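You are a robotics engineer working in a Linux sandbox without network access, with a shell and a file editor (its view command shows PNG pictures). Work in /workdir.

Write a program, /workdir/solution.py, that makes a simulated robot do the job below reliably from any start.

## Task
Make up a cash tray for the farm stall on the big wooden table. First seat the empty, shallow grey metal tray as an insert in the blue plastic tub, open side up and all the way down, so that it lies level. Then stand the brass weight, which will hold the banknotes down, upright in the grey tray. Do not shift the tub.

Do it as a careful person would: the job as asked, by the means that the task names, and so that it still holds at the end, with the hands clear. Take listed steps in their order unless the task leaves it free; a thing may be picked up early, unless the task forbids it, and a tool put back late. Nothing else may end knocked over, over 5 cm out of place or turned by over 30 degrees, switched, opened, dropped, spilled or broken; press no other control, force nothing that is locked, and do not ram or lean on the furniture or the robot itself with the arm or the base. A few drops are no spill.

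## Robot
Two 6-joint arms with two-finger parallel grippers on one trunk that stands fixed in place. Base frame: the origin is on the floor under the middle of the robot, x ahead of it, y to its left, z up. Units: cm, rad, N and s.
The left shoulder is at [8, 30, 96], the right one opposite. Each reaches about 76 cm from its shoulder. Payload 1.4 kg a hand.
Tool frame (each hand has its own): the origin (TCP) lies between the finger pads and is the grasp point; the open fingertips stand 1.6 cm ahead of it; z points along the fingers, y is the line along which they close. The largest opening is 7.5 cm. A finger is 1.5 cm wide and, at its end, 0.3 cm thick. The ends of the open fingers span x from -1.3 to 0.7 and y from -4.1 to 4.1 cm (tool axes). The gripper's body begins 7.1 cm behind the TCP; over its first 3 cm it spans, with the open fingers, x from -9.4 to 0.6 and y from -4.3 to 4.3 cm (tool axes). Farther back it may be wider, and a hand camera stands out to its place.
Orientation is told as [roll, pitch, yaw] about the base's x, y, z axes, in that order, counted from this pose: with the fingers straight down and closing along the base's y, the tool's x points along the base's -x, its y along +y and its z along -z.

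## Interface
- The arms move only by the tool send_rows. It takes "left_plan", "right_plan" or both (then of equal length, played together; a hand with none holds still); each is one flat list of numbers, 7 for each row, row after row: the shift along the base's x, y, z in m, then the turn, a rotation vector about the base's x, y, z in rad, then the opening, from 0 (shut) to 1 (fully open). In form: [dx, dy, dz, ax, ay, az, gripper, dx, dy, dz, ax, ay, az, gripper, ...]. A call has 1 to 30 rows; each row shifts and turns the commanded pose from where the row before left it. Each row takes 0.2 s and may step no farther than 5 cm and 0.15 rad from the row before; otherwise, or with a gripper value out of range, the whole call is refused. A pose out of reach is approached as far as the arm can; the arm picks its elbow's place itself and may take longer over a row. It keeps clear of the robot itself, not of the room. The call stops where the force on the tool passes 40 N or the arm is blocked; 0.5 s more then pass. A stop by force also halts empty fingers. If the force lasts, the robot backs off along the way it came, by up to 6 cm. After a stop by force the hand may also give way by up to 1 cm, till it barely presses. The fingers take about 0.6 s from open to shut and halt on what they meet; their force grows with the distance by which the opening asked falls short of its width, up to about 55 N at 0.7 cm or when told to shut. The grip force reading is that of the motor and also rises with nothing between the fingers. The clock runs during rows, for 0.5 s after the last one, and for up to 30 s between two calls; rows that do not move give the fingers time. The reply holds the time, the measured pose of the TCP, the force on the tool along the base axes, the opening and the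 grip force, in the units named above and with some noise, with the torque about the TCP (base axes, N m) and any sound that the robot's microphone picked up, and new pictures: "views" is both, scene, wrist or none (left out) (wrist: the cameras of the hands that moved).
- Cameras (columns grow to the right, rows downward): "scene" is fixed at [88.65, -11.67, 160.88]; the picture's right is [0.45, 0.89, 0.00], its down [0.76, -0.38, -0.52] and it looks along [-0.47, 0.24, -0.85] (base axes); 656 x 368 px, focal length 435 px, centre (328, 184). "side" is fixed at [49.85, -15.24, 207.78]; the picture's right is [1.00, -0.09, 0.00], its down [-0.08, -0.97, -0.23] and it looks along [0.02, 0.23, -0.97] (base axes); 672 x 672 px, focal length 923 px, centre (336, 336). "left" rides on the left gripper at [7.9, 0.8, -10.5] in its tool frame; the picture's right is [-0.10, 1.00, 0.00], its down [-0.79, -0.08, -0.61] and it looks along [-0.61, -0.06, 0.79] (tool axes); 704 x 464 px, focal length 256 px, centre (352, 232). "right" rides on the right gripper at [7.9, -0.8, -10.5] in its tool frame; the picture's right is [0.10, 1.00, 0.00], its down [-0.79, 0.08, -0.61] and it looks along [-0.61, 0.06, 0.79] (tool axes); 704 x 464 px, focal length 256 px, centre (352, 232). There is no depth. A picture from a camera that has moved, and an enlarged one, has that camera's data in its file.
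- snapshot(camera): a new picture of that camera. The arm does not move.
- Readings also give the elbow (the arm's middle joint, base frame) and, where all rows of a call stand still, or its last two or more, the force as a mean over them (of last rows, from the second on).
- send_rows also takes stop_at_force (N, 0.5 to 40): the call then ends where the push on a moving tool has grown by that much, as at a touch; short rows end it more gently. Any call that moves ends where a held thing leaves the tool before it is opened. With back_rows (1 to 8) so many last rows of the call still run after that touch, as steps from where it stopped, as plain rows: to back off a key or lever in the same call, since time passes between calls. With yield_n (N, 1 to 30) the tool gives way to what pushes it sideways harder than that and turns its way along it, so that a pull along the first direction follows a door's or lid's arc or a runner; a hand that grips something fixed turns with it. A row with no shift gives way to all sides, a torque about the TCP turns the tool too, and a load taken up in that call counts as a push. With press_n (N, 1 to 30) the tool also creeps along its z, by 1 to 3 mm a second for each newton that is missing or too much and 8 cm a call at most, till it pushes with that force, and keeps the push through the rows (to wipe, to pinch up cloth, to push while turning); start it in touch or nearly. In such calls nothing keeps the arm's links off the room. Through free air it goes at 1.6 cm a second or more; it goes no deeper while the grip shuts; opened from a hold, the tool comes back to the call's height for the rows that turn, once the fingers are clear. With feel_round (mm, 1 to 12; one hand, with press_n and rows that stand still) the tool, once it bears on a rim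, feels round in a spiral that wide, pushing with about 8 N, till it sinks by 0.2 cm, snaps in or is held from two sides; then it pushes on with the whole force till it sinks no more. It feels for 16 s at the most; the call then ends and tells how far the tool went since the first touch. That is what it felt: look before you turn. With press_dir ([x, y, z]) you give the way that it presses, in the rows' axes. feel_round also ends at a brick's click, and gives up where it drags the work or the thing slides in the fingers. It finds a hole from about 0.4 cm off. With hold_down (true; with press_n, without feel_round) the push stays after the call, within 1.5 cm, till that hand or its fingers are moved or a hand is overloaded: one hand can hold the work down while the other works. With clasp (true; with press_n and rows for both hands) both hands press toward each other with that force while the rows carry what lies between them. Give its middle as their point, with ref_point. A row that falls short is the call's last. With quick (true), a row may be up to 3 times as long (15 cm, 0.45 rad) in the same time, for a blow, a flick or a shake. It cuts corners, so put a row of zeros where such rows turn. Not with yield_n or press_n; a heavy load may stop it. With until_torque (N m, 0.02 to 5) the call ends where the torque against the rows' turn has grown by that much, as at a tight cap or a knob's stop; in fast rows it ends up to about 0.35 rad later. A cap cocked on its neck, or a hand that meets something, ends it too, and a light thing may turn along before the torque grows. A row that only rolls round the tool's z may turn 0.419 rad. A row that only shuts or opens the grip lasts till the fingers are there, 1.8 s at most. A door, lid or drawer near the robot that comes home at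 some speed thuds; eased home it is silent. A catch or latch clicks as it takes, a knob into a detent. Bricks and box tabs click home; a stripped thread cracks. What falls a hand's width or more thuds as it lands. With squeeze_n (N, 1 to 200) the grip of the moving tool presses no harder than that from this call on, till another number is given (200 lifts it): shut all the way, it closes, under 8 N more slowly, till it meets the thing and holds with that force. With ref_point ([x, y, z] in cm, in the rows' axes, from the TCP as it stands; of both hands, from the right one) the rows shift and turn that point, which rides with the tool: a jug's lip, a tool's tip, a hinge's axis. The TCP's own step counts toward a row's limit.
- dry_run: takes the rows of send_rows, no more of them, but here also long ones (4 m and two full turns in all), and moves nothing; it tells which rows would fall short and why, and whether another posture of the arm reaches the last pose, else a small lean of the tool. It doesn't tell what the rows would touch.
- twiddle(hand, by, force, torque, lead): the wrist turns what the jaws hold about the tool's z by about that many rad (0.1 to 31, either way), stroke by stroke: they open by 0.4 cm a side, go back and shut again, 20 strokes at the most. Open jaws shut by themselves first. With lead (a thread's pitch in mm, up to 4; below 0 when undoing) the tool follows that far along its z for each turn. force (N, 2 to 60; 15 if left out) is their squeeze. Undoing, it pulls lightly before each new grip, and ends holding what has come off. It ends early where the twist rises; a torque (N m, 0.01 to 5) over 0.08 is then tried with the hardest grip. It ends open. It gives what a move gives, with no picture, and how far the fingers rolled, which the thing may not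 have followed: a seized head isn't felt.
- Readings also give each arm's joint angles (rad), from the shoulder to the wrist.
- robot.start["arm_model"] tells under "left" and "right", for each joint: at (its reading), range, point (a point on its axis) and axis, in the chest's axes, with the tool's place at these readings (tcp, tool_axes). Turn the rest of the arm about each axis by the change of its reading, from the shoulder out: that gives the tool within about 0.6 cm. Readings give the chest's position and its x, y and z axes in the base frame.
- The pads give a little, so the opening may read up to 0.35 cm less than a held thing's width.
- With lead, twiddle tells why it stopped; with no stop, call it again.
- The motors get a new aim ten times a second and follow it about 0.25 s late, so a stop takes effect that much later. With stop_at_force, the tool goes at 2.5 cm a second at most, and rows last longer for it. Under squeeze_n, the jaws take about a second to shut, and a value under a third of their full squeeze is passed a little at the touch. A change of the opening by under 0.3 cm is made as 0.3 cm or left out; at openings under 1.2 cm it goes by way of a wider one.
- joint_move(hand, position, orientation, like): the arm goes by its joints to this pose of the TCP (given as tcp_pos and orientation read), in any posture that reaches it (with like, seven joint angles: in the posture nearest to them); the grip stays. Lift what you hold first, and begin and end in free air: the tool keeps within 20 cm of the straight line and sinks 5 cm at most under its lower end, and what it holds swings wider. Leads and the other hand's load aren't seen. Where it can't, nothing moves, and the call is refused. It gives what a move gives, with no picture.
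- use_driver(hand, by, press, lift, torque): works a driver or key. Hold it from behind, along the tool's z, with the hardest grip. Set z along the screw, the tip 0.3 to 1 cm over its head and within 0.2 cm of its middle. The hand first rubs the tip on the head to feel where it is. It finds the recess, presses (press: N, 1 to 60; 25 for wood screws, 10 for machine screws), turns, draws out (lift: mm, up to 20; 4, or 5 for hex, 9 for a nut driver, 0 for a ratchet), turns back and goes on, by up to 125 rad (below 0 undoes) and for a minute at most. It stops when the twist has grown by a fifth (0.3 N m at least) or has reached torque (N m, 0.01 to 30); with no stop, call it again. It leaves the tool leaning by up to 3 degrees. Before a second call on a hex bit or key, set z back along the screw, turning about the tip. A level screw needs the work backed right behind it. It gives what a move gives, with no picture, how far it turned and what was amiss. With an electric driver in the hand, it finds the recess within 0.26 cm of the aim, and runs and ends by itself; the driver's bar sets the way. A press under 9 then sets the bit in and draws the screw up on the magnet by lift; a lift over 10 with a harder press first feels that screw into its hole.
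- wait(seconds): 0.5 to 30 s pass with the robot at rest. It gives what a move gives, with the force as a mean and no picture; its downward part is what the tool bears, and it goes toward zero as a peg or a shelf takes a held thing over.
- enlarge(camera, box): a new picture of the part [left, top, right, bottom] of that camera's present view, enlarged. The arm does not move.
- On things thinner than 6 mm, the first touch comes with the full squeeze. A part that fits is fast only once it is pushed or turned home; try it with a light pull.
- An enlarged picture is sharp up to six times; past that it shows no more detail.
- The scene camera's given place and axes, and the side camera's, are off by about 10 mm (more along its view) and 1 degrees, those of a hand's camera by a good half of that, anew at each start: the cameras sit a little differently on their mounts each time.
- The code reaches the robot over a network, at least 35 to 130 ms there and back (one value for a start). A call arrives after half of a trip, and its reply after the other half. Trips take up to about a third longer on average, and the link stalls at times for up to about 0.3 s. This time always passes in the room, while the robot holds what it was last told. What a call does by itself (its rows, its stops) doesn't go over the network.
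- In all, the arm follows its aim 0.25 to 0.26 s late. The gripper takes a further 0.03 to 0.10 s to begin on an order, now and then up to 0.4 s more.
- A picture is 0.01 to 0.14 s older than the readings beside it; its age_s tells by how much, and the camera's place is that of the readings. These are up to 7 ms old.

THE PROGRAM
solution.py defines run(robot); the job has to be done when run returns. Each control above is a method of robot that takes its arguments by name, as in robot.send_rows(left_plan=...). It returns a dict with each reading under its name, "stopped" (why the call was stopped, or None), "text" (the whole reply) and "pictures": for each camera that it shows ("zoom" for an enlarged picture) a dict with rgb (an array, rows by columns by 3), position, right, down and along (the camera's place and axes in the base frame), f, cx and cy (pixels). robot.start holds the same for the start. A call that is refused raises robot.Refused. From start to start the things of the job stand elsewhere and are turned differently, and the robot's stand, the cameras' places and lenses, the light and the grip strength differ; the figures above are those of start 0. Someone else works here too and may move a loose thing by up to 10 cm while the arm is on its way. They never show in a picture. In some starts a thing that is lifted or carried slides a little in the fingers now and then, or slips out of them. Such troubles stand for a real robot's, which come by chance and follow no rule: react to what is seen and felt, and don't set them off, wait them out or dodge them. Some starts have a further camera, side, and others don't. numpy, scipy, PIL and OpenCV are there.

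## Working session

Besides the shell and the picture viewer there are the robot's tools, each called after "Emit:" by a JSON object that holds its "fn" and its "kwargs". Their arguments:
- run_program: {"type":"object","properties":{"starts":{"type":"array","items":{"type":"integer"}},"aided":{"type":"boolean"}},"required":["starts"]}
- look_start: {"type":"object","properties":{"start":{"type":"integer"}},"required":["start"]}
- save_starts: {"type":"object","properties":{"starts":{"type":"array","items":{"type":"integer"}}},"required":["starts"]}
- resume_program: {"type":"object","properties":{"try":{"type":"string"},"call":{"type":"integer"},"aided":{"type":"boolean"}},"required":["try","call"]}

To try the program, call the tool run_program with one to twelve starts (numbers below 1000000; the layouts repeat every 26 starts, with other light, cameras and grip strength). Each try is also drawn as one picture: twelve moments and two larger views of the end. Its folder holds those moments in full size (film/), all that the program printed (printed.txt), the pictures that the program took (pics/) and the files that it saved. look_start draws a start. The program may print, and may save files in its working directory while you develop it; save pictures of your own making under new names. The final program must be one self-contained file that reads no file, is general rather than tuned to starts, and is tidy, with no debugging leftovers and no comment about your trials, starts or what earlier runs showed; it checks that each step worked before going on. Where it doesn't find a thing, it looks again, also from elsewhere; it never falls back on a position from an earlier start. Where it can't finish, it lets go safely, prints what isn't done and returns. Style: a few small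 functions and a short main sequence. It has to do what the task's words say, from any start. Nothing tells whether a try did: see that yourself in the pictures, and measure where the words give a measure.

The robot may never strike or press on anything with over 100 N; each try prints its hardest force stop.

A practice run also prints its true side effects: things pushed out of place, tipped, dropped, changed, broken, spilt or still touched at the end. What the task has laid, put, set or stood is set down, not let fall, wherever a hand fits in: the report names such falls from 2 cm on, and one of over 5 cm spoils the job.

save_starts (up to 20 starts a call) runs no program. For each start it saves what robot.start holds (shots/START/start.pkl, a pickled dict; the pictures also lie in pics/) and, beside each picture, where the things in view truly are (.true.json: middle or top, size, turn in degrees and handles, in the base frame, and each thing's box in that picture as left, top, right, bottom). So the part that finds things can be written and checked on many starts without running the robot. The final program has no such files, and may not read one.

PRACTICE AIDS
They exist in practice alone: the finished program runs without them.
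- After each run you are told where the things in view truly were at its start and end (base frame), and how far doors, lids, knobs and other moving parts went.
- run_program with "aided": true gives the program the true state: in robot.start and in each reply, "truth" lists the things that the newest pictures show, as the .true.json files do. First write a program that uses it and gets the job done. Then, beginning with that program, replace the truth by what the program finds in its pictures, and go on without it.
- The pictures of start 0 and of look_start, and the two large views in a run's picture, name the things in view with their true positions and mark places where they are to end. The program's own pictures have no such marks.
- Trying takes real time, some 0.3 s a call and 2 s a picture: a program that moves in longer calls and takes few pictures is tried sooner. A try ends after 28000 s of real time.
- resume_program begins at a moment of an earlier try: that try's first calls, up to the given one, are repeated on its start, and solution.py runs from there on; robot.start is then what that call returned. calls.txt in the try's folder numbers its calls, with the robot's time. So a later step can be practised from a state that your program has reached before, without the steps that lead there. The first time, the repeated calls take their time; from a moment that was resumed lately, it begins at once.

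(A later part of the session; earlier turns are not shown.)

```bash
cd /workdir; cat runs/019_start36/out.txt | cut -c1-220 | head -150; cat runs/020_start36/printed.txt | cut -c1-260
```

```text
MODE {'tray': (10, 8, 0, 0), 'weight': (10, 8, 0, 0)}
   move left z=100.0 calls 1 err [0.02 -0.06 -0.03][-0.4 0.0 -0.2] lead [-0.02 0.06 0.03][0.4 -0.0 0.2] m 9.0
   move right z=100.0 calls 1 err [0.03 -0.06 -0.02][0.0 0.3 -0.1] lead [-0.03 0.06 0.02][-0.0 -0.3 0.1] m 9.0
FIND call 4 tub [57.68 6.99 80.00] yaw 24.0 tilt 0.0 | err [-0.22 0.19 0.00] yaw -0.0 T tilt None
FIND call 4 tray [58.20 30.11 80.00] yaw 51.8 tilt 0.0 | err [-0.30 0.11 0.00] yaw -0.2 T tilt 0
FIND call 4 weight [54.08 -9.03 80.00] yaw 0.1 tilt 0.0 | err [1.08 -0.63 -0.05] yaw 8.1 T tilt 0
CAL tub:0.83/0.94/0.90/0.85/0.82/0.89=0.89 tray:0.75/0.64/0.73/0.86/0.52/0.00=0.78 weight:0.63/0.69/0.00/0.00/0.63/0.72=0.71
      tub [58.35 6.75 80.00] yaw 24.3 tilt 0.0 | err [0.45 -0.05 -0.00] yaw 0.3 T tilt None
      tray [58.71 29.88 80.00] yaw 52.1 tilt 0.0 | err [0.21 -0.12 0.00] yaw 0.1 T tilt 0
      weight [53.56 -8.44 80.00] yaw 0.1 tilt 0.0 | err [0.56 -0.04 -0.05] yaw 8.1 T tilt 0
   move left z=96.0 calls 2 err [-0.05 0.00 -0.05][0.0 0.1 -0.1] lead [0.00 0.11 -0.24][0.3 0.6 0.4] m 6.8
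 SURVEY left 24.0 mount [0.00 0.00 0.00][0.0 0.0 0.0] hand [0.94 -0.14 -1.28][-0.0 6.4 4.0] tub:0.66=0.66 tray:0.59=0.59 weight:0.19=0.19
   move left z=96.0 calls 2 err [0.18 0.06 -0.12][0.2 -0.0 0.0] lead [-0.02 -0.05 0.57][-0.5 -0.9 -0.5] m 6.6
 SURVEY left 12.0 mount [0.00 0.00 0.00][0.0 0.0 0.0] hand [1.82 0.52 -1.15][1.5 8.2 2.5] tub:0.69=0.69 tray:0.63=0.63 weight:0.23=0.23
   move left z=96.0 calls 2 err [-0.01 0.01 0.27][-0.1 -0.3 -0.1] lead [-0.03 0.16 0.07][0.0 -0.4 0.8] m 11.0
 SURVEY left 34.0 mount [-1.17 -0.01 1.05][0.0 0.0 -0.1] hand [0.57 -0.24 -0.85][-2.5 7.6 1.2] tub:0.61=0.61 tray:0.72=0.72 weight:0.00=0.00
   move left z=100.0 calls 2 err [-0.16 0.01 -0.00][0.3 -0.1 0.5] lead [-0.05 -0.16 -0.19][-0.7 0.3 -0.2] m 10.7
   move right z=96.0 calls 2 err [0.04 -0.07 0.09][-0.4 -0.1 -0.0] lead [-0.01 0.15 -0.16][-0.1 0.4 -0.1] m 6.7
 SURVEY right -24.0 mount [0.16 0.28 -0.04][-0.1 0.1 -0.0] hand [0.40 -0.11 0.54][0.2 -3.2 0.4] tub:0.78=0.78 tray:0.65=0.65 weight:0.72=0.72
   move right z=100.0 calls 2 err [-0.06 0.03 0.01][-0.0 -0.0 0.0] lead [-0.32 0.24 -0.06][0.4 0.0 0.2] m 8.2
PLAN tray call 30 left tcp [-7.3 0.0 2.2] r=48.6 yaw,lean,tilt=[-31 20 -0] m=10.9 -> rest [0.7 -0.0 0.4] tip 0 cpu 0.1
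   move left z=91.0 calls 1 err [-0.15 -0.04 0.19][0.1 -0.0 0.4] lead [-0.01 -0.02 -0.38][-0.3 0.8 -0.6] m 7.7
   move left z=88.2 calls 1 err [0.04 -0.07 0.14][-0.2 0.2 -0.3] lead [-0.05 0.06 -0.52][-0.1 0.5 -0.4] m 8.7
 LOOK 0 call 35 t=44.9 cpu 1.6 left tub:0.86/0.85/0.71=0.80 tray:0.68/0.82/0.70=0.74 hand+[-0.52 0.45 -0.17][-3.8 0.4 1.3] w=3.24
      tub [58.33 6.75 80.00] yaw 24.3 tilt 0.0 | err [0.43 -0.05 -0.00] yaw 0.3 T tilt None
      tray [58.71 29.88 80.00] yaw 51.9 tilt 0.0 | err [0.21 -0.12 0.00] yaw -0.1 T tilt 0
   move left z=84.5 calls 1 err [-0.09 0.05 -0.01][-0.6 0.1 -0.2] lead [0.00 0.01 -0.47][0.5 0.4 -0.2] m 9.5
 LOOK 1 call 39 t=48.2 cpu 1.5 left tub:0.87/0.84/0.69=0.80 tray:0.68/0.83/0.72=0.74 hand+[0.01 0.21 -0.10][-0.0 -0.2 -0.3] w=3.24
      tub [58.33 6.75 80.00] yaw 24.3 tilt 0.0 | err [0.43 -0.05 -0.00] yaw 0.3 T tilt None
      tray [58.72 29.89 80.00] yaw 51.9 tilt 0.0 | err [0.22 -0.11 0.00] yaw -0.1 T tilt 0
   move left z=82.2 calls 2 err [0.05 -0.03 -0.03][0.2 -0.1 -0.2] lead [-0.23 0.03 -0.68][0.1 0.8 0.4] m 10.1
 LOOK 2 call 44 t=52.0 cpu 1.8 left tub:0.87/0.84/0.65=0.79 tray:0.67/0.83/0.66=0.73 hand+[-0.00 0.04 0.03][0.3 -0.0 -0.3] w=3.24
      tub [58.33 6.75 80.00] yaw 24.3 tilt 0.0 | err [0.43 -0.05 -0.00] yaw 0.3 T tilt None
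      tray [58.72 29.90 80.00] yaw 51.9 tilt 0.0 | err [0.22 -0.10 0.00] yaw -0.1 T tilt 0
   move left z=82.2 calls 0 err [0.06 0.00 -0.00][0.5 -0.1 -0.4] lead [-0.28 0.03 -0.67][0.2 0.8 0.4] m 10.1
   grip 0 -> 0.24 drift [-0.01 0.05 0.01][-0.0 0.0 0.1] at z=82.22
   move left z=83.2 calls 5 err [0.09 -0.04 -0.11][-0.1 -0.0 -0.1] lead [0.76 0.05 1.46][0.2 -2.7 0.3] m 9.6
   move left z=85.7 calls 3 err [0.14 -0.01 0.22][-0.2 -0.3 0.3] lead [0.50 0.14 1.25][0.5 -2.3 0.1] m 8.9
 LOOK 3 call 56 t=62.1 cpu 1.8 left tub:0.90/0.86/0.70=0.82 tray:0.67/0.81/0.60=0.70 hand+[-0.03 -0.11 -0.26][-0.2 -0.0 0.2] w=0.24
      tub [58.33 6.75 80.00] yaw 24.3 tilt 0.0 | err [0.43 -0.05 -0.00] yaw 0.3 T tilt None
      tray [58.82 29.76 83.49] yaw 52.2 tilt 1.1 | err [0.20 -0.14 -0.01] yaw 0.2 T tilt 0
      grasp [0.11 -0.00 0.05][0.5 0.3 -0.2]
   move left z=90.3 calls 3 err [-0.08 -0.05 0.47][0.1 -0.2 0.0] lead [0.65 0.25 0.60][0.2 -1.4 -0.1] m 6.4
 LOOK 4 call 62 t=67.3 cpu 1.5 left tub:0.90/0.87/0.71=0.82 tray:0.75/0.75/0.62=0.72 hand+[0.12 -0.12 0.06][-0.0 -0.1 0.1] w=0.24
      tub [58.32 6.75 80.00] yaw 24.3 tilt 0.0 | err [0.42 -0.05 -0.00] yaw 0.3 T tilt None
      tray [58.76 29.74 88.55] yaw 52.0 tilt 0.3 | err [0.25 -0.26 -0.05] yaw 0.0 T tilt 1
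      grasp [0.11 -0.00 0.06][0.5 0.3 -0.2]
PLAN tray call 62 left tcp [-7.2 -0.0 2.3] r=48.7 yaw,lean,tilt=[-31 20 -0] m=6.6 -> rest [0.7 -0.0 0.4] tip 0 cpu 0.1 r=53.1 yaw,lean,tilt=[-37 19 -0] m=4.8
   move left z=90.4 calls 2 err [0.08 0.00 0.02][0.2 0.2 -0.1] lead [0.39 -0.13 0.26][-0.1 -1.0 -0.4] m 3.9
   grip 7.5 -> 7.5 drift [0.20 -0.13 0.24][-0.2 -0.6 -0.1] at z=90.67
   move left z=93.2 calls 1 err [0.17 -0.01 0.50][-0.3 -0.9 0.0] lead [0.02 0.01 -0.48][0.4 0.5 -0.3] m 2.8
INJECT tray [60.  16.4 88. ]
PRINT the tray was dropped for practice; looking again
   grip 7.5 -> 7.5 drift [0.01 0.00 0.02][0.0 0.0 0.0] at z=93.69
   move left z=95.2 calls 1 err [0.00 -0.01 -0.08][0.0 0.0 0.0] lead [0.01 0.02 -0.42][0.4 0.5 -0.3] m 2.1
   move left z=101.2 calls 1 err [3.17 -1.17 2.10][-4.1 -11.7 -0.0] lead [-4.57 1.71 -2.52][4.6 12.2 -0.2] m 0.2
   move left z=100.0 calls 2 err [-0.26 -0.10 0.06][-0.5 0.1 0.2] lead [-0.16 0.04 -0.34][0.1 0.5 0.8] m 10.0
FIND call 73 tub [58.70 5.77 80.00] yaw 24.0 tilt 0.0 | err [0.40 -0.03 0.00] yaw 1.0 T tilt None
FIND call 73 tray [58.59 19.09 80.00] yaw 22.6 tilt 0.0 | err [0.39 -0.11 0.00] yaw 0.6 T tilt 0
FIND call 73 weight [53.49 -8.41 80.00] yaw 0.1 tilt 0.0 | err [0.49 -0.01 -0.05] yaw 8.1 T tilt 0
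EXAMINE call 75 tray [58.57 19.10 80.00] yaw 22.6 tilt 0.0 | err [0.37 -0.10 0.00] yaw 0.6 T tilt 0 axis [0.00 0.00 1.00] cpu 1.2
PLAN tray call 75 left tcp [-7.3 0.0 2.2] r=47.8 yaw,lean,tilt=[-51 25 0] m=10.9 -> rest [0.7 0.0 0.4] tip 0 cpu 0.1
   move left z=91.0 calls 1 err [-0.12 0.22 0.03][0.6 -0.4 1.3] lead [0.08 -0.06 -0.37][-0.2 0.5 -0.4] m 7.9
   move left z=88.2 calls 2 err [-0.03 -0.20 0.02][-0.5 0.2 -0.7] lead [0.00 0.24 -0.61][0.1 0.5 0.2] m 8.9
 LOOK 5 call 81 t=92.4 cpu 2.2 left tub:0.81/0.79/0.72=0.80 tray:0.79/0.84/0.68=0.79 weight:0.76/0.00/0.00=0.76 hand+[0.22 0.65 0.06][-2.6 0.7 0.6] w=3.22
      tub [58.73 5.72 80.00] yaw 23.9 tilt 0.0 | err [0.43 -0.08 -0.00] yaw 0.9 T tilt None
      tray [58.57 19.11 80.00] yaw 22.5 tilt 0.0 | err [0.37 -0.09 0.00] yaw 0.5 T tilt 0
   move left z=84.5 calls 2 err [-0.04 -0.08 -0.09][-0.2 0.1 -0.0] lead [-0.11 0.06 -0.46][0.7 0.6 0.2] m 10.2
 LOOK 6 call 86 t=97.1 cpu 1.6 left tub:0.81/0.80/0.66=0.79 tray:0.78/0.84/0.68=0.78 hand+[0.23 0.04 -0.03][0.2 0.1 0.2] w=3.22
      tub [58.72 5.72 80.00] yaw 23.9 tilt 0.0 | err [0.42 -0.08 -0.00] yaw 0.9 T tilt None
      tray [58.57 19.12 80.00] yaw 22.5 tilt 0.0 | err [0.37 -0.08 0.00] yaw 0.5 T tilt 0
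   move left z=82.2 calls 3 err [0.03 0.05 -0.15][0.2 -0.2 -0.0] lead [-0.25 0.03 -0.40][0.1 0.5 -0.0] m 11.3
 LOOK 7 call 92 t=101.8 cpu 1.8 left tub:0.81/0.80/0.67=0.80 tray:0.77/0.85/0.65=0.76 hand+[-0.02 -0.07 -0.01][0.1 0.1 0.1] w=3.22
      tub [58.72 5.73 80.00] yaw 24.0 tilt 0.0 | err [0.42 -0.07 -0.00] yaw 1.0 T tilt None
      tray [58.58 19.12 80.00] yaw 22.5 tilt 0.0 | err [0.38 -0.08 0.00] yaw 0.5 T tilt 0
   move left z=82.2 calls 0 err [-0.00 -0.02 -0.16][0.4 -0.1 0.0] lead [-0.30 0.03 -0.41][0.1 0.4 -0.1] m 11.3
   grip 0 -> 0.24 drift [0.08 -0.04 0.06][0.1 -0.4 0.1] at z=82.11
   move left z=83.1 calls 6 err [0.03 -0.05 0.15][-0.0 -0.3 0.0] lead [0.77 -0.17 1.32][-0.5 -2.3 -0.0] m 10.8
   move left z=85.6 calls 2 err [0.03 -0.02 0.17][-0.1 0.1 0.1] lead [0.85 -0.34 1.53][-0.4 -2.6 -0.4] m 9.8
 LOOK 8 call 104 t=111.7 cpu 1.7 left tub:0.81/0.81/0.70=0.80 tray:0.71/0.83/0.61=0.73 hand+[-0.05 0.05 -0.22][0.4 0.0 -0.2] w=0.24
      tub [58.83 5.59 80.00] yaw 23.0 tilt 0.0 | err [0.43 -0.11 -0.00] yaw 1.0 T tilt None
      tray [58.63 19.07 83.58] yaw 22.7 tilt 1.3 | err [0.32 -0.14 -0.02] yaw 0.7 T tilt 1
      grasp [0.05 0.04 -0.07][0.3 0.6 -0.2]
   STOPPED stopped in row 4 (left hand): the held thing left the tool; the commanded pose is now the measured one
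PRINT the tray slipped out of the fingers; looking again
   grip 2.0 -> 2.0 drift [-0.01 -0.03 0.01][0.0 0.0 0.0] at z=89.83
   move left z=91.3 calls 2 err [0.00 -0.02 0.03][0.0 0.2 -0.0] lead [0.19 0.06 0.55][-0.1 -0.7 0.1] m 7.4
   move left z=97.3 calls 1 err [0.13 0.02 1.03][-0.4 -1.4 -0.0] lead [0.06 0.04 -0.48][0.3 0.7 0.2] m 4.4
   move left z=100.0 calls 2 err [-0.03 -0.01 -0.15][0.0 0.3 0.5] lead [-0.29 0.07 -0.01][-0.2 0.2 0.7] m 9.3
FIND call 113 tub [58.80 5.62 80.00] yaw 23.1 tilt 0.0 | err [0.40 0.02 0.00] yaw 1.1 T tilt None
FIND call 113 tray [57.71 18.58 80.00] yaw 23.0 tilt 0.0 | err [0.41 -0.12 0.00] yaw 1.0 T tilt 0
FIND call 113 weight [53.49 -8.43 80.00] yaw 0.1 tilt 0.0 | err [0.49 -0.03 -0.05] yaw 8.1 T tilt 0
EXAMINE call 115 tray [57.68 18.62 80.00] yaw 22.8 tilt 0.0 | err [0.38 -0.08 0.00] yaw 0.8 T tilt 0 axis [0.00 0.00 1.00] cpu 1.4
PLAN tray call 115 left tcp [-7.3 0.0 2.2] r=47.1 yaw,lean,tilt=[-50 25 0] m=11.8 -> rest [0.7 0.0 0.4] tip 0 cpu 0.1
   move left z=91.0 calls 1 err [0.01 0.51 0.36][0.1 -0.5 1.3] lead [-0.09 -0.22 -0.37][-0.0 0.8 -0.6] m 8.6
   move left z=88.2 calls 2 err [-0.23 -0.13 -0.50][-0.1 0.6 -0.3] lead [-0.01 -0.02 -0.15][-0.2 0.2 -0.4] m 9.9
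 LOOK 9 call 121 t=133.3 cpu 2.6 left tub:0.81/0.80/0.67=0.79 tray:0.79/0.84/0.66=0.79 weight:0.78/0.00/0.00=0.78 hand+[0.12 0.10 0.06][-0.4 -0.2 0.3] w=3.2
      tub [58.83 5.58 80.00] yaw 23.0 tilt 0.0 | err [0.43 -0.02 -0.00] yaw 1.0 T tilt None
      tray [57.67 18.62 80.00] yaw 22.7 tilt 0.0 | err [0.37 -0.08 0.00] yaw 0.7 T tilt 0
   move left z=84.5 calls 2 err [-0.01 -0.06 -0.06][0.1 -0.2 -0.2] lead [-0.18 0.09 -0.65][0.3 0.7 -0.1] m 11.1
 LOOK 10 call 126 t=138.3 cpu 2.3 left tub:0.81/0.80/0.69=0.80 tray:0.79/0.84/0.68=0.78 weight:0.77/0.00/0.00=0.77 hand+[0.13 -0.10 0.05][-0.0 0.1 0.1] w=3.2
      tub [58.83 5.58 80.00] yaw 23.0 tilt 0.0 | err [0.43 -0.02 -0.00] yaw 1.0 T tilt None
      tray [57.68 18.63 80.00] yaw 22.7 tilt 0.0 | err [0.38 -0.07 0.00] yaw 0.7 T tilt 0
   move left z=82.2 calls 1 err [-0.01 -0.06 0.09][0.0 -0.1 -0.1] lead [-0.21 0.17 -0.72][0.2 0.7 -0.0] m 11.9
 LOOK 11 call 130 t=142.1 cpu 2.1 left tub:0.81/0.80/0.65=0.80 tray:0.78/0.84/0.67=0.77 weight:0.78/0.00/0.00=0.78 hand+[0.01 -0.13 0.04][0.1 0.1 -0.1] w=3.2
      tub [58.83 5.58 80.00] yaw 23.1 tilt 0.0 | err [0.43 -0.02 -0.00] yaw 1.1 T tilt None
      tray [57.68 18.63 80.00] yaw 22.7 tilt 0.0 | err [0.38 -0.07 0.00] yaw 0.7 T tilt 0
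   move left z=82.2 calls 1 err [-0.15 -0.06 -0.07][0.1 0.0 -0.2] lead [-0.11 0.25 -0.64][0.1 0.7 0.2] m 12.0
   grip 0 -> 0.24 drift [0.04 0.04 0.00][0.0 -0.0 0.1] at z=82.13
   move left z=83.1 calls 6 err [0.11 -0.01 0.16][-0.1 -0.2 -0.0] lead [0.78 -0.12 1.24][-0.8 -2.5 0.2] m 11.6
   move left z=85.6 calls 2 err [-0.03 -0.03 -0.05][-0.0 -0.1 -0.1] lead [0.86 -0.05 1.65][-0.7 -2.3 0.4] m 10.6
 LOOK 12 call 143 t=153.1 cpu 2.4 left tub:0.82/0.82/0.69=0.80 tray:0.80/0.82/0.66=0.78 weight:0.76/0.00/0.00=0.76 hand+[-0.08 -0.10 -0.19][0.4 0.0 -0.5] w=0.24
      tub [58.84 5.58 80.00] yaw 23.1 tilt 0.0 | err [0.44 -0.02 -0.00] yaw 1.1 T tilt None
      tray [57.46 18.38 82.94] yaw 22.3 tilt 2.9 | err [0.35 -0.17 0.24] yaw 0.3 T tilt 2
      grasp [0.01 -0.08 0.18][3.2 -0.8 -0.3]
   STOPPED stopped in row 4 (left hand): the held thing left the tool; the commanded pose is now the measured one
PRINT the tray slipped out of the fingers; looking again
   grip 2.0 -> 2.0 drift [0.01 0.02 0.00][0.0 0.0 0.0] at z=89.86
   move left z=91.4 calls 2 err [-0.04 -0.03 0.02][0.2 0.2 -0.1] lead [0.09 -0.07 0.45][-0.2 -0.6 0.1] m 8.0
   move left z=97.4 calls 1 err [0.07 0.00 0.56][-0.2 -0.9 -0.1] lead [0.02 -0.07 -0.11][-0.0 0.3 0.2] m 5.0
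   move left z=100.0 calls 2 err [-0.17 0.16 -0.05][-0.2 0.1 0.4] lead [-0.23 -0.23 -0.08][-0.0 0.2 0.8] m 9.4
FIND call 152 tub [58.89 5.44 80.00] yaw 23.0 tilt 0.0 | err [0.49 -0.06 0.00] yaw 1.0 T tilt None
FIND call 152 tray [56.97 18.30 80.00] yaw 19.7 tilt 0.0 | err [0.37 -0.10 0.00] yaw 0.7 T tilt 0
FIND call 152 weight [53.49 -8.43 80.00] yaw 0.1 tilt 0.0 | err [0.49 -0.03 -0.05] yaw 8.1 T tilt 0
EXAMINE call 154 tray [56.96 18.29 80.00] yaw 19.7 tilt 0.0 | err [0.36 -0.11 0.00] yaw 0.7 T tilt 0 axis [0.00 0.00 1.00] cpu 1.4
PLAN tray call 154 left tcp [-7.3 0.0 2.2] r=46.3 yaw,lean,tilt=[-53 25 0] m=12.4 -> rest [0.7 0.0 0.4] tip 0 cpu 0.1
   move left z=91.0 calls 1 err [-0.23 0.28 0.16][0.0 -0.7 1.3] lead [-0.08 -0.19 -0.24][0.1 0.8 -0.4] m 9.4
   move left z=88.2 calls 2 err [-0.06 0.02 -0.25][0.2 0.1 -0.3] lead [-0.05 -0.18 -0.32][-0.2 0.5 -0.3] m 10.3
 LOOK 13 call 160 t=175.4 cpu 2.3 left tub:0.82/0.80/0.71=0.80 tray:0.78/0.84/0.67=0.78 weight:0.77/0.00/0.36=0.72 hand+[0.19 0.15 0.02][-0.6 0.1 0.9] w=3.2
      tub [58.91 5.39 80.00] yaw 23.0 tilt 0.0 | err [0.51 -0.11 -0.00] yaw 1.0 T tilt None
      tray [56.95 18.32 80.00] yaw 19.5 tilt 0.0 | err [0.35 -0.08 0.00] yaw 0.5 T tilt 0
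   move left z=84.5 calls 2 err [0.03 -0.01 0.14][-0.3 -0.1 -0.1] lead [-0.16 -0.16 -0.69][0.3 0.6 -0.2] m 11.7
 LOOK 14 call 165 t=180.2 cpu 2.5 left tub:0.81/0.81/0.65=0.79 tray:0.79/0.83/0.68=0.78 weight:0.77/0.00/0.31=0.72 hand+[0.07 -0.08 -0.02][-0.1 -0.2 0.2] w=3.2
      tub [58.91 5.39 80.00] yaw 23.1 tilt 0.0 | err [0.51 -0.11 -0.00] yaw 1.1 T tilt None
      tray [56.96 18.32 80.00] yaw 19.6 tilt 0.0 | err [0.36 -0.08 0.00] yaw 0.6 T tilt 0
   move left z=82.2 calls 1 err [-0.01 -0.09 0.03][-0.2 0.0 -0.2] lead [-0.17 -0.02 -0.67][0.4 0.7 0.0] m 12.3
 LOOK 15 call 169 t=184.2 cpu 2.4 left tub:0.81/0.81/0.67=0.80 tray:0.78/0.83/0.65=0.76 weight:0.76/0.00/0.33=0.74 hand+[0.03 -0.07 -0.02][-0.2 -0.2 0.0] w=3.2
      tub [58.91 5.40 80.00] yaw 23.0 tilt 0.0 | err [0.51 -0.10 -0.00] yaw 1.0 T tilt None
      tray [56.97 18.32 80.00] yaw 19.6 tilt 0.0 | err [0.37 -0.08 0.00] yaw 0.6 T tilt 0
   move left z=82.2 calls 0 err [0.02 -0.15 0.01][-0.3 -0.1 -0.2] lead [-0.21 -0.03 -0.60][0.4 0.7 -0.1] m 12.3
   grip 0 -> 0.24 drift [-0.08 -0.01 -0.00][0.1 0.0 0.1] at z=82.21
   move left z=83.2 calls 4 err [-0.02 0.02 0.13][0.2 0.3 -0.1] lead [0.79 -0.21 1.27][-0.6 -2.5 0.1] m 11.9
   move left z=85.7 calls 2 err [-0.01 0.01 0.07][0.1 0.1 0.1] lead [0.87 -0.30 1.55][-0.9 -2.8 -0.0] m 11.0
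 LOOK 16 call 179 t=193.1 cpu 2.1 left tub:0.81/0.81/0.69=0.80 tray:0.67/0.81/0.58=0.70 weight:0.76/0.00/0.00=0.76 hand+[-0.01 -0.03 -0.09][0.4 0.4 -0.3] w=0.24
      tub [58.99 5.28 80.00] yaw 22.2 tilt 0.0 | err [0.49 -0.02 -0.00] yaw 1.2 T tilt None
      tray [56.83 18.16 83.50] yaw 19.1 tilt 0.7 | err [0.43 -0.15 0.10] yaw 0.1 T tilt 0
      grasp [0.05 -0.08 0.00][-0.3 0.4 0.2]
   move left z=90.2 calls 2 err [-0.07 -0.09 0.09][0.1 -0.0 0.2] lead [0.80 -0.10 1.62][-1.2 -2.4 0.2] m 9.1
 LOOK 17 call 184 t=197.8 cpu 2.4 left tub:0.85/0.82/0.63=0.82 tray:0.69/0.83/0.56=0.70 weight:0.72/0.00/0.00=0.72 hand+[0.01 -0.16 -0.11][-0.1 0.2 -0.4] w=0.24
      tub [59.02 5.27 80.00] yaw 22.1 tilt 0.0 | err [0.42 -0.03 -0.00] yaw 1.1 T tilt None
still (0, 0, 0) 8 -> [45.13, -19.6, 92.88] [0.862, 0.0, 1.021, 0.367] [5.9, -7.8, -4.4] 
still (0, 0, 0) 8 -> [45.13, -19.6, 92.89] [0.86, 0.0, 1.021, 0.367] [5.9, -6.7, -3.7] 
still (0, 0, 0) 8 -> [45.12, -19.6, 92.9] [0.86, 0.0, 1.023, 0.367] [5.7, -6.8, -4.0] 
up (0, 0, 0.3) 1 -> [44.26, -18.54, 90.53] [0.88, 0.0, 1.033, 0.419] [1.0, -1.7, -2.5] stopped in row 1 (left hand): the arm was blocked; the 
up (0, 0, 0.3) 1 -> [44.21, -18.42, 90.43] [0.88, 0.0, 1.035, 0.424] [-6.4, 8.6, -5.2] 
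up (0, 0, 0.3) 1 -> [44.05, -18.3, 90.33] [0.878, 0.0, 1.035, 0.435] [-2.2, 1.9, -5.8] 
up (0, 0, 0.3) 1 -> [43.92, -18.27, 90.28] [0.88, 0.0, 1.033, 0.442] [-9.6, 12.4, -6.8] 
up (0, 0, 0.3) 1 -> [44.11, -18.21, 90.7] [0.878, 0.0, 1.019, 0.454] [-8.7, 10.5, -6.9] 
up (0, 0, 0.3) 1 -> [44.07, -18.28, 91.13] [0.876, 0.0, 1.005, 0.468] [-5.8, 6.9, -5.9] 
up (0, 0, 0.3) 1 -> [44.11, -18.4, 91.52] [0.878, 0.0, 0.988, 0.48] [-5.9, 6.8, -5.8] 
up (0, 0, 0.3) 1 -> [44.11, -18.3, 91.66] [0.878, 0.0, 0.981, 0.492] [-8.8, 11.2, -6.4] 
up (0, 0, 0.3) 1 -> [44.17, -18.42, 92.1] [0.88, 0.0, 0.963, 0.504] [-5.2, 6.3, -5.9] 
up (0, 0, 0.3) 1 -> [44.09, -18.31, 92.07] [0.88, 0.0, 0.962, 0.513] [-5.9, 6.7, -7.1] 
up long (0, 0, 5) 8 -> [44.42, -18.64, 97.48] [0.935, 0.0, 0.648, 0.761] [-10.1, 12.9, -8.2] 
up (0, 0, 0.5) 1 -> [44.38, -18.61, 97.92] [0.946, 0.0, 0.609, 0.791] [-5.1, 6.0, -7.5] 
up (0, 0, 0.5) 1 -> [44.37, -18.69, 98.42] [0.967, 0.0, 0.55, 0.829] [-9.8, 12.8, -9.2] 
up (0, 0, 0.5) 1 -> [44.46, -18.75, 99.01] [0.991, 0.0, 0.48, 0.869] [-7.5, 9.5, -8.3] 
up (0, 0, 0.5) 1 -> [44.5, -18.75, 99.64] [1.031, 0.0, 0.375, 0.93] [-10.5, 12.2, -8.6] 
up (0, 0, 0.5) 1 -> [43.91, -18.05, 96.74] [1.068, 0.0, 0.379, 0.977] [-10.1, 13.1, -13.2] 
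down (0, 0, -6) 8 -> [44.12, -18.28, 92.26] [0.906, 0.0, 0.895, 0.574] [11.4, -13.0, -2.3] 
swing (8, 10, 0) 10 -> [51.84, -8.47, 91.97] [0.815, 0.0, 1.066, 0.496] [-0.6, 0.3, -6.3] 
up long (0, 0, 3) 6 -> [51.97, -8.55, 95.64] [0.805, 0.0, 0.948, 0.609] [-4.0, 4.4, -6.7] 
up (0, 0, 0.4) 1 -> [52.05, -8.61, 96.62] [0.801, 0.0, 0.918, 0.63] [-4.2, 2.8, -6.5] 
up (0, 0, 0.4) 1 -> [52.0, -8.57, 97.05] [0.801, 0.0, 0.904, 0.648] [-3.8, 4.3, -7.3] 
up (0, 0, 0.4) 1 -> [52.02, -8.59, 97.91] [0.799, 0.0, 0.876, 0.668] [-6.4, 5.4, -7.5] 
up (0, 0, 0.4) 1 -> [52.05, -8.6, 98.15] [0.808, 0.0, 0.85, 0.689] [-8.1, 6.5, -8.1] 
up (0, 0, 0.4) 1 -> [52.12, -8.64, 98.66] [0.815, 0.0, 0.817, 0.712] [-8.8, 6.4, -7.8] 
up (0, 0, 0.4) 1 -> [52.09, -8.6, 98.98] [0.82, 0.0, 0.796, 0.733] [-5.3, 3.4, -7.0] 
up (0, 0, 0.4) 1 -> [52.07, -8.64, 99.52] [0.822, 0.0, 0.77, 0.752] [-8.2, 6.8, -8.2] 
up (0, 0, 0.4) 1 -> [52.13, -8.74, 99.85] [0.84, 0.0, 0.726, 0.78] [-9.5, 8.6, -8.9] 
up (0, 0, 0.4) 1 -> [52.22, -8.72, 100.31] [0.852, 0.0, 0.684, 0.808] [-8.2, 7.0, -9.1] 
up (0, 0, 0.4) 1 -> [52.22, -8.73, 100.63] [0.864, 0.0, 0.649, 0.831] [-8.1, 5.9, -8.4] 
```

```bash
cd /workdir; grep -n -E "PLAN weight|INJECT|STOPPED|PRINT" runs/019_start36/out.txt | cut -c1-200 | head -40; cat dev/jerr.py; cat dev/calls.py
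```

```text
52:INJECT tray [60.  16.4 88. ]
53:PRINT the tray was dropped for practice; looking again
84:   STOPPED stopped in row 4 (left hand): the held thing left the tool; the commanded pose is now the measured one
85:PRINT the tray slipped out of the fingers; looking again
116:   STOPPED stopped in row 4 (left hand): the held thing left the tool; the commanded pose is now the measured one
117:PRINT the tray slipped out of the fingers; looking again
208:PRINT the tray is in the tub
209:PLAN weight call 247 right tcp [0.0 0.0 2.4] r=52.2 yaw,lean,tilt=[36 50 0] m=12.9 -> rest [-1.5 -0.0 0.3] tip 0 cpu 0.2
231:   STOPPED stopped in row 5 (right hand): the held thing left the tool; the commanded pose is now the measured one
232:PRINT the weight slipped out of the fingers; looking again
241:PLAN weight call 287 right tcp [-0.5 -0.1 1.6] r=55.1 yaw,lean,tilt=[44 48 12] m=4.1 -> rest [-20.8 -32.8 1.8] tip 90 cpu 11.7
268:PLAN weight call 326 right tcp [-0.0 0.0 1.7] r=54.9 yaw,lean,tilt=[45 48 12] m=2.4 -> rest [-21.0 -32.8 1.7] tip 90 cpu 7.1 r=46.1 yaw,lean,tilt=[-87 48 0] m=5.0
269:   STOPPED stopped in row 24 (right hand): the held thing left the tool; the commanded pose is now the measured one
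270:PRINT the weight slipped out of the fingers; looking again
279:PLAN weight call 337 left tcp [0.0 0.0 2.4] r=62.2 yaw,lean,tilt=[-10 45 0] m=5.8 -> rest [0.0 -0.0 0.3] tip 0 cpu 0.2
296:   STOPPED stopped in row 4 (left hand): the arm was blocked; the commanded pose is now the measured one
297:PRINT stopped in row 4 (left hand): the arm was blocked; the commanded pose is now the measured one; looking again
299:   STOPPED stopped in row 1 (left hand): the arm was blocked; the commanded pose is now the measured one
300:PRINT stopped in row 1 (left hand): the arm was blocked; the commanded pose is now the measured one; looking again
313:PLAN weight call 392 left tcp [0.0 0.0 2.4] r=62.7 yaw,lean,tilt=[2 45 0] m=5.0 -> rest [0.0 0.0 0.3] tip 0 cpu 0.2
327:   STOPPED stopped in row 2 (left hand): the arm was blocked; the commanded pose is now the measured one
328:PRINT stopped in row 2 (left hand): the arm was blocked; the commanded pose is now the measured one; looking again
330:   STOPPED stopped in row 2 (left hand): the arm was blocked; the commanded pose is now the measured one
331:PRINT stopped in row 2 (left hand): the arm was blocked; the commanded pose is now the measured one; looking again
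333:   STOPPED stopped in row 1 (left hand): the arm was blocked; the commanded pose is now the measured one
334:PRINT stopped in row 1 (left hand): the arm was blocked; the commanded pose is now the measured one; looking again
347:PLAN weight call 452 left tcp [0.0 0.0 2.4] r=63.1 yaw,lean,tilt=[-22 50 0] m=5.9 -> rest [-0.0 -0.0 0.3] tip 0 cpu 0.2
360:   STOPPED stopped in row 1 (left hand): the arm was blocked; the commanded pose is now the measured one
361:PRINT stopped in row 1 (left hand): the arm was blocked; the commanded pose is now the measured one; looking again
363:   STOPPED stopped in row 1 (left hand): the arm was blocked; the commanded pose is now the measured one
364:PRINT stopped in row 1 (left hand): the arm was blocked; the commanded pose is now the measured one; looking again
366:   STOPPED stopped in row 1 (left hand): the arm was blocked; the commanded pose is now the measured one
367:PRINT stopped in row 1 (left hand): the arm was blocked; the commanded pose is now the measured one; looking again
369:   STOPPED stopped in row 3 (left hand): the arm was blocked; the commanded pose is now the measured one
370:PRINT stopped in row 3 (left hand): the arm was blocked; the commanded pose is now the measured one; looking again
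372:   STOPPED stopped in row 3 (left hand): the arm was blocked; the commanded pose is now the measured one
373:PRINT stopped in row 3 (left hand): the arm was blocked; the commanded pose is now the measured one; looking again
375:   STOPPED stopped in row 1 (left hand): the arm was blocked; the commanded pose is now the measured one
376:PRINT stopped in row 1 (left hand): the arm was blocked; the commanded pose is now the measured one; looking again
378:   STOPPED stopped in row 2 (left hand): the arm was blocked; the commanded pose is now the measured one
from data import *
import kin
def rd(r,a): return frame(r[a+'_tcp_pos'],Rotation.from_euler('xyz',r[a+'_orientation']).as_matrix()@tool_axes(0,0))
def q(a,T):
    k=kin.ik(1 if a=='left' else -1,T[:3,3],T[:3,:3]); return np.array([k[n] for n in('az','q2','q3','q4','side','roll')])
for p in sorted(sum([glob.glob(a) for a in sys.argv[2:]],[])):
    try: st,log,looks=pickle.load(open(p+'/log.pkl','rb'))
    except Exception: continue
    aim={a:rd(st,a) for a in('left','right')}; prev=dict(aim); rows=[]
    for i,(k,kw,r) in enumerate(log):
        if k!='send_rows': continue
        a='left' if 'left_plan' in kw else 'right'; P=np.reshape(kw[a+'_plan'],(-1,7)); T=aim[a]
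        for row in P: T=nudged(T,np.r_[row[:3]*100,row[3:6]])
        R=rd(r,a)
        if r['stopped']:
            if 'blocked' in r['stopped']: rows.append((i,'BLOCK',q(a,aim[a])-q(a,prev[a]),gap(aim[a],prev[a])))
            T=R
        else: rows.append((i,'ok',q(a,T)-q(a,R),gap(T,R)))
        aim[a]=T; prev[a]=R
    ok=[x for x in rows if x[1]=='ok']
    if not ok: continue
    m=max(ok,key=lambda x:abs(x[2]).max()); g=max(ok,key=lambda x:np.linalg.norm(x[3][:3])); h=max(ok,key=lambda x:np.linalg.norm(x[3][3:]))
    print(p[5:],'max joint err',m[0],m[2].round(2),'max lead %.1f cm %.1f deg'%(np.linalg.norm(g[3][:3]),np.linalg.norm(h[3][3:])/DEG))
    if sys.argv[1]=='v':
        for x in rows:
            if x[1]!='ok' or abs(x[2]).max()>0.17: print('    ',x[0],x[1],x[2].round(2),'%.1f cm %.1f deg'%(np.linalg.norm(x[3][:3]),np.linalg.norm(x[3][3:])/DEG))
from rep import *
r=Run(sys.argv[1]); a,b=int(sys.argv[2]),int(sys.argv[3])
for i,(k,kw,rep) in enumerate(r.log):
    if a<=i<b:
        if k=='send_rows':
            arm='left' if 'left_plan' in kw else 'right'; P=np.reshape(kw[arm+'_plan'],(-1,7))
            print(i,rep['clock'],arm,len(P),(P[:,:3].sum(0)*100).round(2),np.degrees(P[:,3:6].sum(0)).round(1),'->',rep[arm+'_tcp_pos'],'open',rep[arm+'_opening'],rep[arm+'_finger_force'],rep[arm+'_force'],(rep['stopped'] or '')[:30],rep.get('sound',''))
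        else:
            t=[x for x in rep.get('truth',[]) if x['name'] in('nut catch tray','500 gram weight')]
            print(i,k,kw['camera'],[(x['centre'],x['yaw'],x['tilt']) for x in t])
```

```bash
cd /workdir/dev; export OMP_NUM_THREADS=1; timeout 500 python3 jerr.py q '../runs/015*' '../runs/011*' '../runs/013*' | cut -c1-200; timeout 100 python3 jerr.py v '../runs/019_start36' | cut -c1-200; sed -n 279,330p ../runs/019_start36/out.txt | cut -c1-180
```

```text
ns/011_start26 max joint err 180 [-0.   -0.07 -0.01 -0.1   0.   -0.  ] max lead 7.2 cm 10.3 deg
ns/011_start27 max joint err 215 [ 0.   -0.05 -0.02 -0.07 -0.01  0.  ] max lead 6.2 cm 8.4 deg
ns/011_start28 max joint err 145 [ 0.   -0.04 -0.01 -0.08 -0.01 -0.01] max lead 4.9 cm 7.8 deg
ns/011_start29 max joint err 199 [-0.   -0.02 -0.01 -0.08 -0.01  0.01] max lead 4.4 cm 7.3 deg
ns/011_start30 max joint err 137 [ 0.01  0.02  0.03  0.11 -0.01  0.01] max lead 5.3 cm 9.1 deg
ns/011_start31 max joint err 154 [-0.   -0.02 -0.02 -0.06 -0.    0.  ] max lead 4.3 cm 7.3 deg
ns/011_start32 max joint err 138 [ 0.01 -0.02 -0.01 -0.07  0.   -0.  ] max lead 6.7 cm 9.2 deg
ns/011_start33 max joint err 143 [ 0.   -0.02 -0.02 -0.07  0.01  0.  ] max lead 4.8 cm 7.4 deg
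ns/011_start34 max joint err 163 [-0.01 -0.02 -0.01 -0.08  0.02  0.  ] max lead 6.3 cm 8.7 deg
ns/011_start35 max joint err 156 [-0.   -0.02 -0.01 -0.07 -0.01  0.  ] max lead 4.7 cm 7.4 deg
ns/011_start36 max joint err 122 [ 0.    0.03  0.02  0.07  0.01 -0.01] max lead 5.7 cm 7.6 deg
ns/011_start37 max joint err 344 [ 0.   -0.03 -0.   -0.06 -0.    0.  ] max lead 4.6 cm 6.9 deg
ns/013_start34 max joint err 139 [-0.   -0.01 -0.01 -0.1   0.01  0.01] max lead 7.1 cm 10.3 deg
ns/013_start52 max joint err 235 [-0.   -0.02 -0.01 -0.11  0.01  0.  ] max lead 7.5 cm 11.0 deg
ns/013_start53 max joint err 125 [ 0.   -0.02 -0.01 -0.07 -0.   -0.  ] max lead 5.5 cm 7.8 deg
ns/013_start54 max joint err 202 [ 0.01 -0.03 -0.   -0.1  -0.    0.  ] max lead 4.9 cm 8.2 deg
ns/013_start55 max joint err 200 [ 0.   -0.04 -0.01 -0.09 -0.01 -0.01] max lead 5.5 cm 8.9 deg
ns/013_start64 max joint err 200 [ 0.   -0.   -0.06 -0.03 -0.01  0.01] max lead 4.2 cm 6.6 deg
ns/015_start38 max joint err 206 [ 0.   -0.01 -0.07 -0.01 -0.01  0.01] max lead 4.4 cm 6.8 deg
ns/015_start56 max joint err 272 [ 0.   -0.01 -0.02 -0.09 -0.    0.01] max lead 7.0 cm 9.5 deg
ns/015_start57 max joint err 156 [ 0.   -0.03 -0.01 -0.07 -0.01 -0.  ] max lead 5.0 cm 7.6 deg
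ns/015_start58 max joint err 180 [-0.   -0.02 -0.01 -0.08  0.01 -0.  ] max lead 6.1 cm 8.6 deg
ns/015_start59 max joint err 194 [-0.   -0.04 -0.02 -0.08  0.   -0.  ] max lead 5.1 cm 8.0 deg
ns/015_start60 max joint err 194 [-0.   -0.02 -0.01 -0.09  0.01 -0.  ] max lead 5.9 cm 8.3 deg
ns/015_start61 max joint err 116 [ 0.   -0.05 -0.02 -0.06  0.01  0.  ] max lead 4.8 cm 7.5 deg
ns/015_start62 max joint err 254 [-0.   -0.03 -0.01 -0.09  0.   -0.01] max lead 5.1 cm 8.2 deg
ns/015_start63 max joint err 62 [-0.    0.03 -0.09  0.02  0.01 -0.01] max lead 4.8 cm 7.4 deg
ns/015_start78 max joint err 223 [ 0.   -0.02 -0.01 -0.09 -0.01  0.  ] max lead 6.6 cm 8.9 deg
ns/015_start79 max joint err 144 [ 0.   -0.01 -0.02 -0.08 -0.01 -0.  ] max lead 5.9 cm 8.2 deg
ns/015_start80 max joint err 240 [-0.01 -0.02 -0.01 -0.08  0.01 -0.01] max lead 4.6 cm 7.5 deg
ns/019_start36 max joint err 68 [0.   0.01 0.   0.22 0.   0.01] max lead 6.0 cm 13.1 deg
     68 ok [0.   0.01 0.   0.22 0.   0.01] 5.5 cm 13.1 deg
     364 BLOCK [ 0.   -0.05 -0.01 -0.06  0.   -0.02] 4.8 cm 6.8 deg
     370 BLOCK [-0.   -0.06  0.02 -0.03 -0.01 -0.01] 3.4 cm 4.2 deg
     420 BLOCK [ 0.01 -0.05  0.   -0.02 -0.02 -0.01] 3.6 cm 4.1 deg
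     424 BLOCK [-0.   -0.06  0.02 -0.02 -0.   -0.  ] 2.9 cm 3.1 deg
     430 BLOCK [ 0.   -0.06  0.01 -0.02  0.   -0.  ] 3.3 cm 3.7 deg
     478 BLOCK [-0.01 -0.03 -0.    0.01  0.02  0.02] 1.9 cm 2.6 deg
     483 BLOCK [-0.   -0.06 -0.01 -0.09 -0.02 -0.  ] 5.7 cm 8.8 deg
     488 BLOCK [ 0.   -0.04  0.01 -0.02 -0.01 -0.01] 2.7 cm 3.3 deg
     492 BLOCK [-0.   -0.04  0.02 -0.02 -0.   -0.  ] 1.8 cm 2.0 deg
     496 BLOCK [-0.   -0.04  0.02 -0.02 -0.   -0.01] 2.3 cm 2.5 deg
     501 BLOCK [ 0.   -0.06  0.02 -0.03 -0.01 -0.  ] 3.1 cm 3.5 deg
     505 BLOCK [-0.   -0.03  0.01 -0.01 -0.    0.  ] 1.4 cm 1.4 deg
     508 BLOCK [-0.   -0.03  0.01 -0.01 -0.   -0.  ] 1.4 cm 1.5 deg
     513 BLOCK [ 0.   -0.05  0.02 -0.03 -0.02 -0.  ] 3.2 cm 4.0 deg
     517 BLOCK [-0.   -0.04  0.02 -0.02 -0.01 -0.  ] 2.3 cm 2.8 deg
PLAN weight call 337 left tcp [0.0 0.0 2.4] r=62.2 yaw,lean,tilt=[-10 45 0] m=5.8 -> rest [0.0 -0.0 0.3] tip 0 cpu 0.2
   move left z=91.0 calls 2 err [0.31 0.30 0.29][-0.3 -0.4 0.5] lead [-0.23 -0.18 -0.41][-0.1 0.3 0.4] m 4.0
   move left z=89.9 calls 2 err [-0.00 -0.13 -0.26][0.1 -0.1 -0.0] lead [-0.31 -0.06 -0.34][-0.3 0.3 0.4] m 4.4
 LOOK 36 call 344 t=399.6 cpu 1.3 left tub:0.81/0.69/0.00=0.82 tray:0.65/0.00/0.00=0.65 weight:0.74/0.01/0.62=0.69 hand+[0.75 0.61 -0.91][1.3 -1.4 0.0] w=7.44
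      tray [58.89 7.77 80.40] yaw 21.8 tilt 0.0 | err [0.39 0.07 0.00] yaw -0.2 T tilt 0
      weight [46.39 -17.12 80.00] yaw 0.8 tilt 0.0 | err [0.59 -0.02 -0.05] yaw 69.8 T tilt 0
   move left z=86.9 calls 1 err [-0.03 0.01 -0.08][0.3 -0.4 -0.2] lead [-0.32 -0.04 -0.21][-0.7 0.7 0.5] m 5.1
 LOOK 37 call 348 t=402.5 cpu 1.2 left tub:0.80/0.69/0.00=0.82 tray:0.64/0.00/0.00=0.64 weight:0.79/0.00/0.66=0.73 hand+[0.08 0.06 -0.21][0.2 -0.0 0.0] w=7.44
      tray [58.89 7.79 80.40] yaw 21.8 tilt 0.0 | err [0.39 0.09 0.00] yaw -0.2 T tilt 0
      weight [46.43 -17.09 80.00] yaw 0.8 tilt 0.0 | err [0.63 0.01 -0.05] yaw 69.8 T tilt 0
   move left z=82.4 calls 3 err [-0.11 -0.00 -0.18][-0.2 0.4 -0.2] lead [-0.09 0.10 -0.54][-0.3 0.7 0.6] m 6.0
 LOOK 38 call 354 t=407.0 cpu 1.3 left tub:0.80/0.70/0.00=0.82 tray:0.64/0.00/0.00=0.64 weight:0.75/0.00/0.69=0.74 hand+[-0.08 -0.16 -0.01][0.1 0.1 0.0] w=7.44
      tray [58.88 7.79 80.40] yaw 21.8 tilt 0.0 | err [0.38 0.09 0.00] yaw -0.2 T tilt 0
      weight [46.47 -17.07 80.00] yaw 0.7 tilt 0.0 | err [0.67 0.03 -0.05] yaw 69.7 T tilt 0
   move left z=82.4 calls 3 err [0.03 -0.05 0.10][-0.0 0.2 -0.1] lead [0.11 0.26 -0.35][-0.1 -0.0 0.9] m 5.9
   grip 0 -> 4.2 drift [0.05 -0.04 0.07][-0.1 -0.3 -0.1] at z=82.57
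   move left z=83.6 calls 6 err [0.03 0.25 -0.68][0.6 0.2 0.2] lead [1.02 -1.27 4.52][-5.7 -3.7 0.7] m 5.6
   STOPPED stopped in row 4 (left hand): the arm was blocked; the commanded pose is now the measured one
PRINT stopped in row 4 (left hand): the arm was blocked; the commanded pose is now the measured one; looking again
   move left z=90.8 calls 3 err [0.11 -0.03 -0.18][0.3 0.0 0.0] lead [-0.14 -0.22 2.86][-3.0 -1.9 0.0] m 3.1
   STOPPED stopped in row 1 (left hand): the arm was blocked; the commanded pose is now the measured one
PRINT stopped in row 1 (left hand): the arm was blocked; the commanded pose is now the measured one; looking again
   move left z=90.7 calls 2 err [-0.02 0.00 -0.15][0.3 0.2 0.1] lead [0.06 -0.16 0.76][-0.8 -0.5 -0.3] m 2.9
   move left z=90.6 calls 3 err [0.07 -0.03 -0.15][0.3 -0.0 -0.0] lead [-0.04 -0.25 3.27][-3.1 -1.8 -0.3] m 3.7
   move left z=82.7 calls 3 err [0.11 -0.44 0.50][-0.9 -0.4 -0.3] lead [0.30 -0.09 -0.03][-0.5 0.3 -0.0] m 5.4
   grip 7.5 -> 7.5 drift [0.60 -0.75 0.87][-2.4 -1.9 -0.1] at z=84.12
   move left z=84.8 calls 2 err [0.19 -0.17 0.55][-1.1 -0.6 0.0] lead [-0.90 1.17 -1.75][3.3 2.9 0.1] m 5.5
   move left z=90.8 calls 1 err [-0.09 0.06 -0.11][-0.4 -0.1 -0.2] lead [-0.81 0.94 -1.09][2.7 2.4 0.3] m 4.1
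   move left z=91.0 calls 1 err [0.07 -0.02 0.27][-0.3 -0.3 0.1] lead [-0.88 0.96 -1.36][2.6 2.6 0.2] m 4.1
   move left z=100.0 calls 3 err [-0.46 -0.41 1.19][0.8 -0.7 0.5] lead [-0.54 1.31 -2.39][-3.1 3.0 0.5] m 8.3
FIND call 390 tub [57.93 7.35 80.00] yaw 21.4 tilt 0.0 | err [0.43 -0.15 0.00] yaw 1.4 T tilt None
FIND call 390 tray [59.01 7.73 80.40] yaw 22.0 tilt 0.0 | err [0.51 0.03 0.00] yaw 0.0 T tilt 0
FIND call 390 weight [46.64 -17.59 80.00] yaw 0.1 tilt 0.0 | err [0.64 0.01 -0.05] yaw 67.1 T tilt 0
EXAMINE call 392 weight [46.72 -17.62 80.00] yaw 0.7 tilt 0.0 | err [0.72 -0.02 -0.05] yaw 67.7 T tilt 0 axis [0.00 0.00 1.00] cpu 1.0
PLAN weight call 392 left tcp [0.0 0.0 2.4] r=62.7 yaw,lean,tilt=[2 45 0] m=5.0 -> rest [0.0 0.0 0.3] tip 0 cpu 0.2
   move left z=91.0 calls 2 err [0.33 0.24 0.72][-1.0 -0.6 -0.2] lead [-0.33 -0.24 -0.72][1.0 0.6 0.2] m 2.9
   move left z=89.9 calls 2 err [-0.09 0.15 -0.65][0.6 0.4 -0.1] lead [-0.33 -0.30 -0.28][0.2 0.2 0.4] m 3.2
 LOOK 39 call 399 t=462.8 cpu 1.0 left tub:0.80/0.65/0.00=0.81 weight:0.74/0.40/0.73=0.77 hand+[0.23 0.05 -0.08][0.7 -0.6 0.1] w=7.5
      weight [46.63 -17.57 80.00] yaw 0.7 tilt 0.0 | err [0.63 0.03 -0.05] yaw 67.7 T tilt 0
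   move left z=86.9 calls 3 err [-0.04 -0.00 -0.24][0.1 0.1 0.0] lead [-0.31 -0.39 0.66][-0.4 -0.1 -0.6] m 4.2
 LOOK 40 call 405 t=466.8 cpu 1.0 left tub:0.80/0.65/0.00=0.82 weight:0.79/0.00/0.64=0.72 hand+[0.04 -0.04 -0.14][0.1 -0.0 -0.0] w=7.5
      weight [46.67 -17.55 80.00] yaw 0.7 tilt 0.0 | err [0.67 0.05 -0.05] yaw 67.7 T tilt 0
   move left z=82.4 calls 3 err [-0.06 0.06 -0.30][0.1 0.3 -0.3] lead [-0.05 -0.19 -0.33][0.8 0.0 0.1] m 4.9
 LOOK 41 call 411 t=471.5 cpu 0.9 left tub:0.81/0.65/0.00=0.82 weight:0.77/0.00/0.67=0.73 hand+[0.00 -0.27 0.26][-0.1 -0.2 -0.0] w=7.5
      weight [46.70 -17.50 80.00] yaw 0.7 tilt 0.0 | err [0.70 0.10 -0.05] yaw 67.7 T tilt 0
   move left z=82.4 calls 1 err [-0.04 -0.15 0.02][0.0 0.1 -0.2] lead [-0.15 0.09 -0.53][1.0 0.1 0.3] m 5.1
   grip 0 -> 4.22 drift [-0.02 0.16 -0.33][0.3 -0.2 0.2] at z=82.09
   move left z=83.1 calls 6 err [-0.01 0.10 -0.54][0.3 0.3 0.1] lead [1.02 -1.84 4.81][-5.6 -4.4 0.0] m 4.7
   STOPPED stopped in row 2 (left hand): the arm was blocked; the commanded pose is now the measured one
PRINT stopped in row 2 (left hand): the arm was blocked; the commanded pose is now the measured one; looking again
   move left z=90.3 calls 3 err [0.02 0.03 -0.40][0.6 0.4 0.1] lead [-0.01 -0.07 2.90][-2.6 -1.8 -0.0] m 2.8
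   STOPPED stopped in row 2 (left hand): the arm was blocked; the commanded pose is now the measured one
```

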